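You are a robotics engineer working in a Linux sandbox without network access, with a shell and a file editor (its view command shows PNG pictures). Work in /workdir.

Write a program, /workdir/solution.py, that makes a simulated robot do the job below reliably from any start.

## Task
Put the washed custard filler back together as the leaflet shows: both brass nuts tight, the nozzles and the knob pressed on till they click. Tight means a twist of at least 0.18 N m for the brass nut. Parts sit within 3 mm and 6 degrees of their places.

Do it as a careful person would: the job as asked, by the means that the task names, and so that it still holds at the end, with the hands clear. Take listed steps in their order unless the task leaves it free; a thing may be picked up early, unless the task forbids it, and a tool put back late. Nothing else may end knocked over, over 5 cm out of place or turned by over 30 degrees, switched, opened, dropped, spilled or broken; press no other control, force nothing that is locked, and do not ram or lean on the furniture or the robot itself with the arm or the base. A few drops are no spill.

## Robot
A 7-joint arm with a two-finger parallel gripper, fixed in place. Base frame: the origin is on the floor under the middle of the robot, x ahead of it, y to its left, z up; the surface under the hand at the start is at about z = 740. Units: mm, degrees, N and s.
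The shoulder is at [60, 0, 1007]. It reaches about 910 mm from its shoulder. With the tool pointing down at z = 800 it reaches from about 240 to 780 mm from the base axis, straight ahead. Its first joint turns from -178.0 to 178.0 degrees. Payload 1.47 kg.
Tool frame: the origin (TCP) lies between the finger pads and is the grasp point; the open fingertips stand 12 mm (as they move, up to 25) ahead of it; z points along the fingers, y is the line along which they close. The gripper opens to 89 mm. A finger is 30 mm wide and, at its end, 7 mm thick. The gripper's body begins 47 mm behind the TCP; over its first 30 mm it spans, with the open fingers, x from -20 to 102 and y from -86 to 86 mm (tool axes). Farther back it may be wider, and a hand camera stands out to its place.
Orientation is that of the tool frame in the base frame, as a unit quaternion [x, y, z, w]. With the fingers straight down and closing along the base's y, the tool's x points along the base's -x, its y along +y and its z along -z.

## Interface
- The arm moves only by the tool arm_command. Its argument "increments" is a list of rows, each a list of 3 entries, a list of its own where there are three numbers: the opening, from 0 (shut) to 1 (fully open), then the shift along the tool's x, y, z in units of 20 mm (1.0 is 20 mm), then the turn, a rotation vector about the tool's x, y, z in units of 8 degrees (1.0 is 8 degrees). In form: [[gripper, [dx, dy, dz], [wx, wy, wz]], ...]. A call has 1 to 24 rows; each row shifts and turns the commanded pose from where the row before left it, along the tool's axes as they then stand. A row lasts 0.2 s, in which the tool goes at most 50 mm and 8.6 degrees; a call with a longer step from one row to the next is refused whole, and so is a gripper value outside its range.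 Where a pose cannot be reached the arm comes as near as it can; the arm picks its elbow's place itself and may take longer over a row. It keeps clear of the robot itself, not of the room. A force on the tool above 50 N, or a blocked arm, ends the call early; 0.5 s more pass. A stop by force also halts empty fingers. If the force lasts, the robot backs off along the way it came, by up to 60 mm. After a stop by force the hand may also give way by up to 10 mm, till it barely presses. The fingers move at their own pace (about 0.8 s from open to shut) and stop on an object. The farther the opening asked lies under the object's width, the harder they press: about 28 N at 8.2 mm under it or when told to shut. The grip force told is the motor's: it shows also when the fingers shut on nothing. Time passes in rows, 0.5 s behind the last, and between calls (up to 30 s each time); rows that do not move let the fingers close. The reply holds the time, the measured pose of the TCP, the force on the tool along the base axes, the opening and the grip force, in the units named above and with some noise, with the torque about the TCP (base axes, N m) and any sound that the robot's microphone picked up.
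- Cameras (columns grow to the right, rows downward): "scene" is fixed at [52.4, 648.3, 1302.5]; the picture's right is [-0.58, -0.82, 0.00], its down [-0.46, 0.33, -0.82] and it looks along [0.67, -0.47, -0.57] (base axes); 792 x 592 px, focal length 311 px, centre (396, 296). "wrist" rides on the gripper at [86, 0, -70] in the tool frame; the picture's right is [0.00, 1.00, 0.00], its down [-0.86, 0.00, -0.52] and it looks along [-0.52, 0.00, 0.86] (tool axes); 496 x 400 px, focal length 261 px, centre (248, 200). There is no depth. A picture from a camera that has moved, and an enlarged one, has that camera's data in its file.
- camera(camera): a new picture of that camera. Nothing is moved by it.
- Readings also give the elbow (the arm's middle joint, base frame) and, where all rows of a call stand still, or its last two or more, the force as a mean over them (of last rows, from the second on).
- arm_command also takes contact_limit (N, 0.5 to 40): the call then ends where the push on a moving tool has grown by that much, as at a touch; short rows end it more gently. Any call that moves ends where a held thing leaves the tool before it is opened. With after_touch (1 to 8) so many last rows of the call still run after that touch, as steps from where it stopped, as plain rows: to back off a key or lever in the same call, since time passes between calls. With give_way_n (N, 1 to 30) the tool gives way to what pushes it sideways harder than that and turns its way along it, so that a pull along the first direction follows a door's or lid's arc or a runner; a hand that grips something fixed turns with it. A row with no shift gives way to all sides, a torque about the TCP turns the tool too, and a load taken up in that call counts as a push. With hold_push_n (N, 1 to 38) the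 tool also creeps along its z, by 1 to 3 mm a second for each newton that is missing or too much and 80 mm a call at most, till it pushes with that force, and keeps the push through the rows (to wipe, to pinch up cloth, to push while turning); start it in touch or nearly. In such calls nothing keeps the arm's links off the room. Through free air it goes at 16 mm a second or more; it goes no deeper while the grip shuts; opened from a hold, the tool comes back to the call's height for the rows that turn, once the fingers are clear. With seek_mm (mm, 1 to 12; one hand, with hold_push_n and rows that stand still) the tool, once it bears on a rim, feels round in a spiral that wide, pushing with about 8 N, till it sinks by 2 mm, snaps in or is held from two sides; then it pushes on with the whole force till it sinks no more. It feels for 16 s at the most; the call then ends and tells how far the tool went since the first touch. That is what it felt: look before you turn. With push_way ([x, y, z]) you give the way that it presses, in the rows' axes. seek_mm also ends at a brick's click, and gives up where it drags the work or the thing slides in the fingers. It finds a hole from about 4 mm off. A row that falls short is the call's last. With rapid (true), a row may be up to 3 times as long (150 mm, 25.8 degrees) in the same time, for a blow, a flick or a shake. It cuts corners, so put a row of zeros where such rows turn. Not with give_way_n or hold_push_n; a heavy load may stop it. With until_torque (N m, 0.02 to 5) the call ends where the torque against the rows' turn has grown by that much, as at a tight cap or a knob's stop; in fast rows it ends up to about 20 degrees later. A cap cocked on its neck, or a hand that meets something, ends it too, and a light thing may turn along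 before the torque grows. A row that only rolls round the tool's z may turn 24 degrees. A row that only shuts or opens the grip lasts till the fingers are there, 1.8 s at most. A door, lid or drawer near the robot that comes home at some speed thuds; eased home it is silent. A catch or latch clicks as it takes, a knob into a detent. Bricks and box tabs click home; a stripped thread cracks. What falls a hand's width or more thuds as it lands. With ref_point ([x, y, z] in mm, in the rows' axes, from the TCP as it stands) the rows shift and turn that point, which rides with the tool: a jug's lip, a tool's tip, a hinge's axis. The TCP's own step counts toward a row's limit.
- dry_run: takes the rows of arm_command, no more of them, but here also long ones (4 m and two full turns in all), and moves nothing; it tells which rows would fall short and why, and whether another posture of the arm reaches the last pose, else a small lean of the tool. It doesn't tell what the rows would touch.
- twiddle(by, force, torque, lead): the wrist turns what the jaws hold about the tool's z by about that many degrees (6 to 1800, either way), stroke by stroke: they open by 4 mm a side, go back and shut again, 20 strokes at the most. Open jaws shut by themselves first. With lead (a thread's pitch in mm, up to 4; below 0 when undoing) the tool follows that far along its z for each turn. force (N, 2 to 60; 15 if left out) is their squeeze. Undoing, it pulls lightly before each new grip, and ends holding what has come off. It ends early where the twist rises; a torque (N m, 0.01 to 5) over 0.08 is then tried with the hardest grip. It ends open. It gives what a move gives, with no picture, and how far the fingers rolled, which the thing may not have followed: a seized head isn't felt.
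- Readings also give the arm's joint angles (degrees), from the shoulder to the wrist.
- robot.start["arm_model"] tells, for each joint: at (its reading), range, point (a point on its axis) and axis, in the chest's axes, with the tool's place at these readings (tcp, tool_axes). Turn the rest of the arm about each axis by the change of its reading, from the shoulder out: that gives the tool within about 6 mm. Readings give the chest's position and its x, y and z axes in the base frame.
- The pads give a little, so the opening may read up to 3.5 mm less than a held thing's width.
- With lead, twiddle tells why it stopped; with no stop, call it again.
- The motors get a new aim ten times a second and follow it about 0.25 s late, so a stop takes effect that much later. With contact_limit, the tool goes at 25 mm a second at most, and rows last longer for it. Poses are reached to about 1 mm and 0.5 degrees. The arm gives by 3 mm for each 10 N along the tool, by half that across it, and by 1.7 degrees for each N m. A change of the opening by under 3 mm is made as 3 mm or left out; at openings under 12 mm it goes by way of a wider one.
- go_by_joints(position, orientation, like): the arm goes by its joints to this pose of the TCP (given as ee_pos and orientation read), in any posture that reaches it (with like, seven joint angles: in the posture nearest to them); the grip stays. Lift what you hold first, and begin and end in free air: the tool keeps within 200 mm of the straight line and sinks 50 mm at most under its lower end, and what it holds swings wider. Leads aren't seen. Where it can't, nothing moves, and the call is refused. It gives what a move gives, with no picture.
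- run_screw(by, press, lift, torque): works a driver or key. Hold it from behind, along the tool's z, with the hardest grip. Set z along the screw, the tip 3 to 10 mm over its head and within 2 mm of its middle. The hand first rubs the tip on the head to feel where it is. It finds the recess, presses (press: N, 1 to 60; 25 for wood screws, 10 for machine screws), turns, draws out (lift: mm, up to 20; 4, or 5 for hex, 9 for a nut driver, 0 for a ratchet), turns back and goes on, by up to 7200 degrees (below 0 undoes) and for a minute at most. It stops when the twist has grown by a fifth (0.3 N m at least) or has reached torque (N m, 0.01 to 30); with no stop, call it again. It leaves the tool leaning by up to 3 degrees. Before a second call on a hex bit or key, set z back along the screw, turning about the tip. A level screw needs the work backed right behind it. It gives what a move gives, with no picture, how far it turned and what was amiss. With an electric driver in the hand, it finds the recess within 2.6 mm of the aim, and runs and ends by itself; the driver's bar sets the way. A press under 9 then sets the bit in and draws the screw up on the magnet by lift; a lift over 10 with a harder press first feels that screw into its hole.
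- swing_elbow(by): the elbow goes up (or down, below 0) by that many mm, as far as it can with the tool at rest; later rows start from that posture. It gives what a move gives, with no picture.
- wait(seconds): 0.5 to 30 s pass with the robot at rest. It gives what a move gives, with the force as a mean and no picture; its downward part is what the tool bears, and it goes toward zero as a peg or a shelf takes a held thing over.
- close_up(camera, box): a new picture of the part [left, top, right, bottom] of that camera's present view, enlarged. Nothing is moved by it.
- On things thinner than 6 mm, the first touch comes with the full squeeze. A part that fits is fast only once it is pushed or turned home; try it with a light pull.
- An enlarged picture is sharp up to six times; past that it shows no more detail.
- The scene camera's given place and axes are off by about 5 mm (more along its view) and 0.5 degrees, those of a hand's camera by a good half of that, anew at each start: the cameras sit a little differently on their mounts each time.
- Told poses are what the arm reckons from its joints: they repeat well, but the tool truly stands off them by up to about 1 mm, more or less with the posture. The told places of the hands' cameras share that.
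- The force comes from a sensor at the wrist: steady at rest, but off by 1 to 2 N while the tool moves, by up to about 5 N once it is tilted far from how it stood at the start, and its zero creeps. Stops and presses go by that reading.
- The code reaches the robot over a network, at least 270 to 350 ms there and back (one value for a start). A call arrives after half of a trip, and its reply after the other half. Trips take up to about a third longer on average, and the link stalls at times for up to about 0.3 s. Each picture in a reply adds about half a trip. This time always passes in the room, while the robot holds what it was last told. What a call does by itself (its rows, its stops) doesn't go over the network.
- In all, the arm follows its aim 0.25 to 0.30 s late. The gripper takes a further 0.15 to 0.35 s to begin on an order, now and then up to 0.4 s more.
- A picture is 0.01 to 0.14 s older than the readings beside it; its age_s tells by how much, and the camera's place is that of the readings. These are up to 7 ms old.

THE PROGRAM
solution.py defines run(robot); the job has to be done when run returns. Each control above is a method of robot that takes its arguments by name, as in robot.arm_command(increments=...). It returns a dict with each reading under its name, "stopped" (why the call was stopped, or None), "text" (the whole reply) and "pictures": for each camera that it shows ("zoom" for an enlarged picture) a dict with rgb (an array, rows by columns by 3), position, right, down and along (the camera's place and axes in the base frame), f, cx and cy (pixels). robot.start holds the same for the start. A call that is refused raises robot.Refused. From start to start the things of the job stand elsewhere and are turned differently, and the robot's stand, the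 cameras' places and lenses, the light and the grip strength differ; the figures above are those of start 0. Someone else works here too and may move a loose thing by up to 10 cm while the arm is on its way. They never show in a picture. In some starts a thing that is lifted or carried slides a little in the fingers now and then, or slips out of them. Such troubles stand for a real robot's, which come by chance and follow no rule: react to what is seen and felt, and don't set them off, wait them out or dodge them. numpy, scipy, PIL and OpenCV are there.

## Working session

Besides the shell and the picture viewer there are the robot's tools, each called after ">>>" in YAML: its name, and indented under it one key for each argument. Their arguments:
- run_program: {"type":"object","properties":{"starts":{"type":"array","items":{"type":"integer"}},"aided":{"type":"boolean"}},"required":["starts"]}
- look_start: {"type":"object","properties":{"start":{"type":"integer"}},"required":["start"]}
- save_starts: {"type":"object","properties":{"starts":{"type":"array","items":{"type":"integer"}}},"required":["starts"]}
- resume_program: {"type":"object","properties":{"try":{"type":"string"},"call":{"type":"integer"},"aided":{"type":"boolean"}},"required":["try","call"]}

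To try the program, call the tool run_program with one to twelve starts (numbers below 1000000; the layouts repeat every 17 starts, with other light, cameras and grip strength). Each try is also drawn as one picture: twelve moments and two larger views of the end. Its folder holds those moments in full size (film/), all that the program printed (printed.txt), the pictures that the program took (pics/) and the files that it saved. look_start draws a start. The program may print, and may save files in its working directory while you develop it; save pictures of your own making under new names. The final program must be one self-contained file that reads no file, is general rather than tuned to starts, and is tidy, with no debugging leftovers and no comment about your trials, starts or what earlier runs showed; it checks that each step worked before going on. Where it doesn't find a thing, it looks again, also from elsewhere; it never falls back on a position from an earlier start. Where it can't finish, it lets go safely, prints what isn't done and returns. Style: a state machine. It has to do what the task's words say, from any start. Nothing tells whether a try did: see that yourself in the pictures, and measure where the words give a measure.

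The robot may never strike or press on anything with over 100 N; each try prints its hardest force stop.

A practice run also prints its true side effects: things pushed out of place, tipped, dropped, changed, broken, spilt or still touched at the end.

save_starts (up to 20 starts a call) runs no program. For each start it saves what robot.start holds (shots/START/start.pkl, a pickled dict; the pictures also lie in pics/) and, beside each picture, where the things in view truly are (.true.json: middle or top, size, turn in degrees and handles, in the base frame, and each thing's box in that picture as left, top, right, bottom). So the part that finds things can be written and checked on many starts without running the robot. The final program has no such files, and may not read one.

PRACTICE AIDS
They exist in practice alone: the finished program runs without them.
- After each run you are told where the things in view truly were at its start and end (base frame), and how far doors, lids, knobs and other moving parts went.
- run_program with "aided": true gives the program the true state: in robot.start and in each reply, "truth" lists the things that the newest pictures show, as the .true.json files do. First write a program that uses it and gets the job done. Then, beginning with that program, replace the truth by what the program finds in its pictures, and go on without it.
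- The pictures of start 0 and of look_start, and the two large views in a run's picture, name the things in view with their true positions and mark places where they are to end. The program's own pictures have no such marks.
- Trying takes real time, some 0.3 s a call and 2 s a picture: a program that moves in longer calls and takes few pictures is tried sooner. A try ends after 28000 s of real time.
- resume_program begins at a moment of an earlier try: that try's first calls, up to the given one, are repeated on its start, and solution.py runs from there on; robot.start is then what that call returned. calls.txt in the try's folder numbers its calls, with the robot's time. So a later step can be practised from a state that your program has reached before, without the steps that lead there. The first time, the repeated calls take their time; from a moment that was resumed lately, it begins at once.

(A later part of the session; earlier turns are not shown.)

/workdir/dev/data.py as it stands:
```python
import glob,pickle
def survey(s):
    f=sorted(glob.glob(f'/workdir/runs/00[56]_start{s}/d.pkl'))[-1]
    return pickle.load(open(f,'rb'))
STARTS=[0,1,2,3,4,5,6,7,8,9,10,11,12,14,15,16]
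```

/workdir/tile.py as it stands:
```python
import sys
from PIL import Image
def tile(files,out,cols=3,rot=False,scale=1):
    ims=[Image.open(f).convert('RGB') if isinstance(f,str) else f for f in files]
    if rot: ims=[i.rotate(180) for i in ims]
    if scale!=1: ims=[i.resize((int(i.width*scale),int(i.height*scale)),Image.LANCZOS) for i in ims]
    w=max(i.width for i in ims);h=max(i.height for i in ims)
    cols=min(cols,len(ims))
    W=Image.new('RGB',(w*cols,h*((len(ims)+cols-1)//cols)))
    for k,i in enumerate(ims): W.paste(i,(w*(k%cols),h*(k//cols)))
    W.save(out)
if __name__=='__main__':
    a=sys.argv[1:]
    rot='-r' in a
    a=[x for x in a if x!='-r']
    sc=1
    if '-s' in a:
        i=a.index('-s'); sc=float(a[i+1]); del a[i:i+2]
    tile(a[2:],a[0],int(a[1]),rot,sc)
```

```bash
cd /workdir && cat src/50_search.py src/60_world.py
```

```text
# ---------------------------------------------------------------- finding things

def grain(tone, noise, blur=0.1):
    """The direction of the edges in an image as doubled angles, of length near 1 where they stand out."""
    dx, dy = (cv2.Sobel(tone, cv2.CV_32F, *order) / 8 for order in ((1, 0), (0, 1)))
    xx, xy, yy = (cv2.GaussianBlur(np.einsum("ijk,ijk->ij", a, b), (0, 0), blur)
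                  for a, b in ((dx, dx), (dx, dy), (dy, dy)))
    return np.stack([xx - yy, 2 * xy]) / (xx + yy + noise ** 2)


def peaks(scores, keep, apart):
    """The rows and the columns of the highest scores that lie so many cells apart."""
    scores, found = scores.copy(), []
    for _ in range(keep):
        row, column = np.unravel_index(scores.argmax(), scores.shape)
        scores[max(0, row - apart):row + apart, max(0, column - apart):column + apart] = -np.inf
        found.append((row, column))
    return tuple(np.transpose(found))


def lattice(reach, step):
    """Level offsets within a circle."""
    axis = np.arange(-(reach // step), reach // step + 1) * step
    offsets = np.stack(np.meshgrid(axis, axis, [0.0]), axis=-1).reshape(-1, 3)
    return offsets[length(offsets) <= reach]


def rummage(view, kind, poses, offsets):
    """Each pose at the offset where it best matches a view, with the best first."""
    field = np.dstack([*grain(view.tone, 4.0, 1.0), view.colour(kind.colour)]) * view.open_area()[..., None]
    found = []
    for pose in poses:
        trace = Trace(view, kind.shape, pose, whole=True)
        trace.edges = spaced(trace.edges, 66)
        trace.place(pose)
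        u, v = trace.across.T
        edges = sample(field, view.project_shifted(trace.points, offsets))
        inner = carry(pose, trace.edges[::3, 0] - 1.2 * (trace.edges[::3, 2] + trace.edges[::3, 3]))
        scores = np.mean(edges[..., 0] * (u * u - v * v) + edges[..., 1] * 2 * u * v, axis=1)
        scores += 0.3 * sample(field, view.project_shifted(inner, offsets))[..., 2].mean(axis=1)
        found.append((scores.max(), shift(*offsets[scores.argmax()]) @ pose))
    return [pose for _, pose in sorted(found, key=lambda hit: -hit[0])]


def spaced(rows, count):
    return rows[np.int32(fractions(count, 1) * len(rows))]


def sphere(count):
    """Directions spread evenly all round."""
    z, angle = 1 - 2 * fractions(count, 1), np.pi * (3 - np.sqrt(5)) * np.arange(count)
    return with_z(np.sqrt(1 - z * z)[:, None] * np.stack([np.cos(angle), np.sin(angle)], axis=1), z)


def jitter(turns, rotvecs):
    return Rotation.from_rotvec(rotvecs).as_matrix() @ turns


SIDES = sphere(120)


@functools.cache
def portraits(shape):
    """What a shape shows to each of the SIDES, and how rich in edges that is.

    A portrait has 64 contour points, 64 points a step along the contour, 32 just inside and 32 just outside."""
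    points, counts = [], []
    for side in SIDES:
        edges, silhouette = shape.contours(shape.middle + 350 * side)
        lines, rim = spaced(edges, 64), edges[silhouette]
        out = unit(np.cross(rim[:, 1], side))
        out *= 2.5 * np.sign(np.sum(out * (rim[:, 2] + rim[:, 3]), axis=1))[:, None]
        bare = ~shape.hides(rim[:, 0] + out - 2 * shape.radius * side, 1e4 * side)
        rim, out = spaced(rim[bare, 0], 32), spaced(out[bare], 32)
        points.append(np.vstack([lines[:, 0], lines[:, 0] + lines[:, 1], rim - out, rim + out]))
        counts.append(len(edges))
    return np.float32(points - shape.middle), np.sqrt(counts / np.mean(counts))


class Swarm:
    """Searches a few views for a thing in any pose: many random poses are rated, and the best ones climb uphill."""

    def __init__(self, views, kind, floor, others, random):
        self.views, self.kind, self.floor, self.random = views, kind, floor, random
        self.hull = kind.shape.skin[np.unique(np.argmax(SIDES @ kind.shape.skin.T, axis=1))] - kind.shape.middle
        self.fields = []
        for view in views:
            fresh = view.open_area()
            colour = view.colour(kind.colour) * (fresh + view.open_area(others)) / 2
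            for shape, pose in others:
                for pixel in view.project(carry(pose, Trace(view, shape, pose).edges[:, 0])):
                    cv2.circle(fresh, np.int32(pixel + 0.5).tolist(), 2, 0.3, -1)
            edges = grain(view.tone, 2.5, 1.0) * fresh
            self.fields.append(np.dstack([*edges, colour, colour + 2 * np.hypot(*edges) ** 2]))

    def blurred(self, blur):
        """The fields blurred by so many mm, with the edges kept about as strong."""
        widths = [blur * view.focal / (view.eye[2] - TABLE) for view in self.views]
        return [cv2.GaussianBlur(field, (0, 0), width) * np.float32([max(1, width / 1.6)] * 2 + [1, 1])
                for field, width in zip(self.fields, widths)]

    def rate(self, places, turns, fields):
        scores, (points, richness) = np.zeros(len(places)), portraits(self.kind.shape)
        for view, field in zip(self.views, fields):
            sides = np.argmax(((view.eye - places)[:, None] @ turns)[:, 0] @ SIDES.T, axis=1)
            local = points[sides] @ np.float32(turns.transpose(0, 2, 1) @ view.pose[:3, :3])
            local += np.float32(carry(inverse(view.pose), places))[:, None]
            pixels = np.float32(view.centre) + local[..., :2] * (view.focal / np.maximum(local[..., 2:], 1))
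            u, v = np.moveaxis(pixels[:, 64:128] - pixels[:, :64], 2, 0)
            edges, colours = sample(field, pixels[:, :64]), sample(field, pixels[:, 128:])[..., 2]
            normals = np.stack([v * v - u * u, -2 * u * v]) / (u * u + v * v + 1e-4)
            agreement = edges[..., 0] * normals[0] + edges[..., 1] * normals[1]
            one_way = np.hypot(*np.mean(agreement * normals, axis=2))
            scores += (agreement.mean(axis=1) - 0.7 * one_way) * richness[sides]
            scores += 0.3 * colours[:, :32].mean(axis=1) - 0.15 * colours[:, 32:].mean(axis=1)
        return scores / len(self.views) - np.maximum(self.least_heights(turns) - places[:, 2] - 2, 0) / 30

    def least_heights(self, turns):
        return self.floor - (np.float32(turns[:, 2]) @ np.float32(self.hull.T)).min(axis=1)

    def scatter(self, room, count=100000):
        """Random poses near the points of `room` that show edges or the colour; half of them lie about level."""
        random, room = self.random, room[:len(room) // 50 * 50]
        hints = [sample(field, view.project(room).reshape(50, -1, 2))[..., 3].ravel() + 1e-3
                 for view, field in zip(self.views, self.blurred(self.kind.shape.radius / 3))]
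        odds = np.prod(hints, axis=0, dtype=float) ** (3 / len(hints))
        places = random.choice(room, count, p=odds / odds.sum()) + random.normal(0, 3, (count, 3))
        turns = Rotation.from_quat(random.normal(size=(count, 4))).as_matrix()
        level = np.array([(turn(z=yaw) @ rest)[:3, :3] for rest in self.kind.rests for yaw in range(0, 360, 3)])
        turns[::2] = jitter(random.choice(level, count // 2), random.normal(0, 0.2, (count // 2, 3)))
        places[:, 2] = np.maximum(places[:, 2], self.least_heights(turns))
        return places, turns

    def search(self, room):
        """The likeliest poses with the middle near a point of `room`, as (score, pose) with the best first."""
        shape, blur = self.kind.shape, 1 + self.kind.shape.radius / 12
        (places, turns), fields = self.scatter(room), self.blurred(blur)
        scores = np.hstack([self.rate(*batch, fields) for batch in zip(np.split(places, 80), np.split(turns, 80))])
        for keep, share in ((1000, 1), (600, 0.8), (400, 0.6), (200, 0.45), (100, 0.3), (50, 0.2), (25, 0.15)):
            order = np.argsort(-scores)
            niches = np.round(np.hstack([places / (10 + shape.radius / 3), 2 * turns[:, :, 2]]))[order]
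            best = order[np.sort(np.unique(niches, axis=0, return_index=True)[1])[:keep]]
            places, turns, fields = places[best], turns[best], self.blurred(share * blur)
            strides = (share * blur + 0.3) * np.tile(np.linspace(0, 1.4, 12), len(best))[:, None]
            for _ in range(4):
                places = places.repeat(12, axis=0) + self.random.normal(0, strides * (1, 1, 1.5))
                turns = jitter(turns.repeat(12, axis=0), self.random.normal(0, strides * (2, 2, 1) / shape.radius))
                scores = self.rate(places, turns, fields)
                best = scores.reshape(-1, 12).argmax(axis=1) + 12 * np.arange(len(best))
                places, turns, scores = places[best], turns[best], scores[best]
        poses = np.tile(np.eye(4), (len(places), 1, 1))
        poses[:, :3, :3], poses[:, :3, 3] = turns, places - turns @ shape.middle
        return [(scores[i], poses[i]) for i in np.argsort(-scores)[:10]]


class Template:
    """What a resting thing shows from above at the level that has most of its outline."""

    def __init__(self, kind, rest, cell):
        edges, _ = kind.shape.contours(carry(inverse(rest), 3000 * UP))
        points = carry(rest, edges[:, 0])
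        heights = np.unique(np.round(points[:, 2]))
        crowd = [np.sum(np.abs(points[:, 2] - h) < 3) * (1 + h / 100) for h in heights]
        self.level = heights[np.argmax(crowd)]
        near = np.abs(points[:, 2] - self.level) < 8
        self.points, self.cell = points[near, :2], cell
        tangents = edges[near, 1] @ rest[:3, :3].T
        self.normals = np.arctan2(tangents[:, 1], tangents[:, 0]) + np.pi / 2
        self.half = int(length(self.points).max() / cell) + 5
        axis = np.arange(-self.half, self.half + 1) * cell
        grid = np.stack(np.meshgrid(axis, axis, self.level + np.array([-18, -4, -0.5])), axis=-1)
        inside = (kind.shape.distance(carry(inverse(rest), grid)).min(axis=2) < 0).astype(np.float32)
        around = cv2.dilate(inside, cv2.getStructuringElement(cv2.MORPH_ELLIPSE, (7, 7))) - inside
        self.area = inside / inside.sum() - around / around.sum()

    def kernels(self, yaw):
        spin = cv2.getRotationMatrix2D((self.half, self.half), -yaw, 1)
        columns, rows = np.round(self.points @ spin[:, :2].T / self.cell).astype(int).T + self.half
        kernels = np.zeros((3, *self.area.shape), np.float32)
        for kernel, wave in zip(kernels, (np.cos, np.sin)):
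            np.add.at(kernel, (rows, columns), wave(2 * (self.normals + np.radians(yaw))) / len(rows))
        kernels[2] = cv2.warpAffine(self.area, spin, self.area.shape)
        return kernels


class Mosaic:
    """Views merged into bird's-eye maps of edge direction and colour, in which outlines are searched."""

    def __init__(self, views, frame, half_sizes, cell=2.0, blockers=()):
        self.views, self.frame, self.cell, self.half_sizes = views, frame, cell, np.array(half_sizes)
        x, y = np.meshgrid(*(np.arange(-half, half + 1, cell) for half in half_sizes))
        self.grid = carry(frame, np.stack([x, y, 0 * x], axis=-1))
        self.areas = [view.open_area(blockers) for view in views]
        self.tones = [cv2.GaussianBlur(v.tone, (0, 0), 0.3 * cell * v.focal / (v.eye[2] - TABLE)) for v in views]

    def maps(self, height, colour):
        points = self.grid * (1, 1, 0) + height * UP
        total, weights = np.zeros((3, *points.shape[:2]), np.float32), 1e-6
        for view, area, tone in zip(self.views, self.areas, self.tones):
            pixels = view.project(points).astype(np.float32)
            weight = (sample(area, pixels) > 0.99) * ((view.eye[2] - height) / length(points - view.eye)) ** 6
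            total += weight * np.stack([*grain(sample(tone, pixels), 7.0), sample(view.colour(colour), pixels)])
            weights = weights + weight
        return (total / weights).astype(np.float32)

    def vacant(self, bodies, border):
        """1 outside the footprints of the bodies and inside a border (mm)."""
        mask = np.uint8(np.all(np.abs(carry(inverse(self.frame), self.grid)[..., :2]) < self.half_sizes - border, axis=2))
        for shape, pose in bodies:
            cells = (carry(inverse(self.frame) @ pose, shape.skin)[:, :2] + self.half_sizes) / self.cell
            cv2.fillConvexPoly(mask, cv2.convexHull(cells.astype(np.int32)), 0)
        return cv2.erode(mask, np.ones((5, 5)))

    def search(self, kind, floor=TABLE, taken=(), border=0, yaws=None):
        """The likeliest poses of a kind of thing lying at a height, as (score, pose) with the best first."""
        found = []
        for rest in kind.rests:
            template = Template(kind, rest, self.cell)
            maps = self.maps(floor + template.level, kind.colour)
            best, best_yaw = np.full(maps.shape[1:], -1, np.float32), np.zeros(maps.shape[1:])
            for yaw in yaws or kind.yaws(rest, min(10, np.degrees(2.0 / template.half))):
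                score = sum(cv2.filter2D(m, -1, k, borderType=cv2.BORDER_CONSTANT)
                            for m, k in zip(maps, template.kernels(yaw))) / 2
                best_yaw[score > best] = yaw
                best = np.maximum(best, score)
            best *= self.vacant(taken, border)
            for row, column in zip(*peaks(best, 6, 7)):
                yaw = heading(self.frame[:3, 0]) + best_yaw[row, column]
                found.append((float(best[row, column]), shift(*self.grid[row, column, :2], floor) @ turn(z=yaw) @ rest))
        return sorted(found, key=lambda hit: -hit[0])


# ---------------------------------------------------------------- what is known of the room

LYING = (8, 8, 0.25, 0.2, 0.2, 8)
LEANING = (8, 8, 6, 8, 8, 8)
SETTLED = (0.7, 0.7, 0.3, 0.1, 0.1, 0.3)
FIRM_HOLD = (1, 0.5, 0.3, 0.5, 0.7, 1)
LOOSE_HOLD = (3, 0.7, 3, 1, 5, 3)
PLATES = (WEAR_PLATE, GASKET, COVER)


class Thing:
    def __init__(self, kind, pose, score=0.0):
        self.kind, self.pose, self.score = kind, pose, score
        self.mounted = False

    @property
    def body(self):
        return self.kind.shape, self.pose

    @property
    def skin(self):
        return carry(self.pose, self.kind.shape.skin)

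    @property
    def middle(self):
        return carry(self.pose, self.kind.shape.middle)


def gap(body, others, enough=30.0):
    """The least distance between a body and some others, if it is less than `enough`."""
    shape, pose = body
    for other, other_pose in others:
        into_other = inverse(other_pose) @ pose
        for a, b, relative in ((shape, other, into_other), (other, shape, inverse(into_other))):
            middle = carry(relative, a.middle)
            if length(middle - np.clip(middle, b.low, b.high)) > a.radius + max(enough, 0):
                break
            points = carry(relative, a.skin)
            points = points[length(points - np.clip(points, b.low, b.high)) <= max(enough, 0)]
            if len(points):
                enough = min(enough, b.distance(points).min())
    return enough


def nearest_views(views, point, count=2):
    return sorted(views, key=lambda v: length(v.eye - point) + 500 * (not v.sees(point[None])[0]))[:count]


def face_spigots(views, pose):
    """The housing's pose or its half turn: whichever has the spigots where something stands out."""
    def contrast(pose):
        points = carry(pose, [[(x + dx, y, 14) for x in (-30, 30) for y in (-34, -37, -40)] for dx in (-12, 0, 12)])
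        tones = [sample(view.tone, view.project(points))[:, view.sees(points[1])] for view in views]
        return sum(np.minimum(length(t[1] - t[0]), length(t[1] - t[2])).sum() for t in tones)
    return max(pose, pose @ turn(z=180), key=contrast)


def sighting(views, kind, fit, score):
    """A thing found by a search and a fit. Steel mirrors the table, and is given a head start for that."""
    pose = face_spigots(views, fit.pose) if kind is HOUSING else fit.pose
    return Thing(kind, pose, score + fit.score + 0.25 * (kind.colour == "steel"))


def likeliest(things, least):
    return max((thing for thing in things if thing.score > least), key=lambda thing: thing.score, default=None)


def best_fit(*fits):
    """The first of the fits, unless a later one is clearly better."""
    best = fits[0]
    for fit in fits[1:]:
        best = fit if fit.score > best.score + 0.05 * (best is fits[0]) else best
    return best


def find_table(views):
    """The table top's rough pose, with its y away from the robot."""
    pose = Mosaic(views, shift(SHOULDER[0]), (1100, 1100), 8).search(TABLE_TOP, border=380)[0][1]
    return pose if pose[:3, 1] @ pose[:3, 3] > 0 else pose @ turn(z=180)


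class World:
    def __init__(self, views):
        self.table = Fit(views, TABLE_TOP.shape, find_table(views), (8, 8, 0.1, 0.01, 0.01, 1), reach=14).pose
        hits = Mosaic(views, self.table, (500, 275)).search(LEAFLET, border=40, yaws=range(-6, 7))
        self.leaflet = LEAFLET_BOARD, hits[0][1]
        self.things, self.supports, self.floor = [], [], TABLE
        self.random = np.random.default_rng(0)

    def all(self, kind):
        return [thing for thing in self.things if thing.kind is kind]

    def add(self, thing):
        self.things += [thing] if thing else []

    def missing(self, kinds):
        return [kind for kind in kinds for _ in range(kind.count - len(self.all(kind)))]

    def bodies(self, *but):
        return [thing.body for thing in self.things if thing not in but]

    def obstacles(self, *but):
        return [self.leaflet, (WALL, self.table), *self.bodies(*but)]

    def neighbours(self, thing):
        """The other loose parts, with the nearest first."""
        others = [other for other in self.things if other.kind in PARTS and not other.mounted and other is not thing]
        return sorted(others, key=lambda other: gap(other.body, [thing.body], 100))

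    def inset(self, point):
        """How far a point is from the table's edge."""
        return (TABLE_TOP.shape.high - np.abs(carry(inverse(self.table), point)))[:2].min()

    def tall(self):
        return [self.leaflet] + [t.body for t in self.things if t.kind in (BASE, HOPPER)]

    def move(self, thing, pose):
        """Set a thing's pose; what is mounted on the base goes along with it."""
        for rider in self.things:
            if rider.mounted and thing.kind is BASE:
                rider.pose = pose @ inverse(thing.pose) @ rider.pose
        thing.pose = pose

    def mosaic(self, views):
        return Mosaic(views, self.table, (560, 335), blockers=self.tall())

    def spot(self, mosaic, kind):
        """The best match for a kind of thing where no known thing lies, if it is a good one."""
        taken = self.obstacles() + self.supports * (kind not in PLATES)
        border, reach = (86, 14) if kind is HOPPER else (45, 6)
        hits = mosaic.search(kind, self.floor + 12 * (kind in PLATES), taken, border)
        found = []
        for score, pose in hits:
            if score > hits[0][0] - 0.12 and gap((kind.shape, pose), taken) > -8:
                views = nearest_views(mosaic.views, carry(pose, kind.shape.middle))
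                spreads = [LYING] + [LEANING] * (kind in PLATES)
                fit = best_fit(*[Fit(views, kind.shape, pose, spread, reach, self.tall()) for spread in spreads])
                found.append(sighting(views, kind, fit, score))
        return likeliest(found, 0.87)

    def settled(self, kind, pose, height, tilt):
        """The pose laid level on the table, if it is within this height and tilt of that."""
        level = shift(*carry(pose, kind.shape.middle)[:2], self.floor) @ kind.levelled(pose)
        near = bottom(kind.shape, pose) < self.floor + height and angle_between(level[2, :3], pose[2, :3]) < tilt
        return level if near or kind is BASE else pose

    def room(self, shape, others):
        """Points at which the middle of a thing could come to rest: on the table or on other things."""
        axes = [np.arange(low, high, 5 + shape.radius / 10) for low, high in ((-500, 500), (-275, 275), (2, 290))]
        points = carry(self.table, np.stack(np.meshgrid(*axes), axis=-1).reshape(-1, 3))
        distance = points[:, 2] - self.floor
        for other, pose in others + self.supports:
            local = carry(inverse(pose), points)
            near = np.all((local > other.low - shape.radius) & (local < other.high + shape.radius), axis=1)
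            distance[near] = np.minimum(distance[near], other.distance(local[near]))
        points = points[(distance > 0) & (distance < 8 + 0.75 * shape.radius)]
        return points[LEAFLET_BOARD.distance(carry(inverse(self.leaflet[1]), points)) > 0]

    def hunt(self, views, kind):
        """Matches for a kind of thing that may lie anywhere and anyhow; good ones score about 2 or more."""
        shape, found = kind.shape, []
        things = [thing for thing in self.things if kind is not BASE or not (thing.kind is BASE or thing.mounted)]
        others = [thing.body for thing in things]
        firm = [thing.body for thing in things if thing.mounted or thing.kind in (BASE, kind)
                or Fit(views, *thing.body, SETTLED, 3, self.bodies(thing)).score > 0.45]
        swarm = Swarm(views, kind, self.floor, [self.leaflet, *others], self.random)
        for score, pose in swarm.search(self.room(shape, others)):
            pose = kind.face_up(pose)
            guesses = [(self.settled(kind, pose, 12, 100), LYING)] + [(pose, LEANING)] * (kind is not BASE)
            fits = [Fit(views, shape, guess, spread, 5, others) for guess, spread in guesses]
            fits = [fit for fit in fits if fit.score > 0.25
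                    and min(bottom(shape, fit.pose) - self.floor, gap((shape, fit.pose), firm)) > -6]
            if fits:
                found.append(sighting(views, kind, likeliest(fits, 0), 2 * score))
        return found

    def comb(self, views, kind):
        return [thing for pair in zip(views, views[1:]) for thing in self.hunt(pair, kind)]

    def vacancies(self, thing):
        """Places on the table where a thing might be set down: where it is, and the roomiest ones near by."""
        x, y = np.meshgrid(np.arange(-440, 441, 20), np.arange(-220, 221, 20))
        places = carry(self.table, np.stack([x, y, 0 * x], axis=-1))[..., :2]
        bodies = self.obstacles(thing) + self.supports
        clutter = cKDTree(np.vstack([carry(pose, shape.skin)[:, :2] for shape, pose in bodies]))
        outline = spaced(carry(thing.kind.levelled(thing.pose), thing.kind.shape.skin), 40)
        rooms = [clutter.query(places[..., None, :] + carry(turn(z=yaw), outline)[:, :2])[0].min(axis=-1)
                 for yaw in range(0, 360, 30)]
        merit = np.minimum(np.percentile(rooms, 80, axis=0), 45) - 0.03 * length(places - thing.middle[:2])
        merit -= 100 * (np.abs(length(places - SHOULDER[:2]) - 500) > 170)
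        inward = unit((SHOULDER - thing.middle)[:2])
        near = [thing.middle[:2] + step * inward for step in (0, 40, 80)] * (bottom(*thing.body) < self.floor + 10)
        return [np.append(place, self.floor) for place in (*near, *places[peaks(merit, 6, 3)])]
```

```bash
cd /workdir && python3 show.py 028_start90 211 214 -raw -s 2 && cat dev/env.py
```

```text
import glob,pickle,json,sys,time
sys.path.insert(0,'/workdir')
for f in sorted(glob.glob('/workdir/src/*.py')): exec(compile(open(f).read(),f,'exec'))
DEV={}
exec(compile(open('/workdir/dev/hook.py').read(),'hook','exec'))
from PIL import Image
from tile import tile
np.set_printoptions(precision=2,suppress=True,linewidth=200)
exec(open('/workdir/dev/data.py').read())
def mkview(d,corr=np.eye(4)): return View(d,corr,fingers(d['pose'],d['w']) if 'pose' in d else ())
def draw(view,shape,pose,sc=2,others=(),gamma=0.7,im=None):
    if im is None: im=cv2.resize((255*(view.rgb/255)**gamma).astype('u1'),None,fx=sc,fy=sc,interpolation=cv2.INTER_CUBIC)
    else: im=np.array(im)
    t=Trace(view,shape,pose,others)
    if len(t.edges):
        t.scan(pose,1); g,w=t.match(pose,0.4)
        for p,k in zip(t.pixels,w): cv2.circle(im,tuple(np.round(((p+.5)*sc-.5)*16).astype(int).tolist()),14,(0,255,0) if k>0.4 else (255,0,255),-1,cv2.LINE_AA,4)
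    return Image.fromarray(im)
def rundir(r): return sorted(glob.glob(f'/workdir/runs/{r}*'))[0]
def job_at(r,c): return load_job(sorted(glob.glob(f'{rundir(r)}/s/{c}*.pkl'))[0])
def world_of(s):
    d=_U(open(f'/workdir/dev/w/{s}.pkl','rb')).load(); W=World.__new__(World)
    W.table,W.leaflet,W.floor=d['table'],(LEAFLET_BOARD,d['leaflet']),TABLE
    W.random=np.random.default_rng(0); W.things=[Thing(*t) for t in d['things']]; W.supports=[(SUPPORT,t.pose) for t in W.things if t.kind in PLATES]
    return W
def birdseye(views,W,h=752,cell=1.25,half=(560,300)):
    x,y=np.meshgrid(np.arange(-half[0],half[0],cell),np.arange(half[1],-half[1],-cell)); P=carry(W.table,np.stack([x,y,0*x],-1)); P[...,2]=h
    tot=0;ws=1e-9
    for v in views:
        px=v.project(P); w=(sample(v.open_area(),px)>0.99)*((v.eye[2]-h)/length(P-v.eye))**60+0.
        tot=tot+w[...,None]*sample(v.rgb,px); ws=ws+w
    ws=ws-1e-9+1e-300
    im=(255*(tot/ws[...,None]/255)**0.7).astype('u1').copy()
    for t in W.things:
        p=carry(inverse(W.table)@t.pose,t.kind.shape.skin); c=np.stack([(p[:,0]+half[0])/cell,(half[1]-p[:,1])/cell],1)
        cv2.polylines(im,[cv2.convexHull(c.astype(np.int32))],True,(0,255,0),1)
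    r=carry(inverse(W.table),SHOULDER); cv2.putText(im,f'robot {r[0]:.0f} {r[1]:.0f}',(5,15),0,0.5,(255,255,0))
    return Image.fromarray(im)
```

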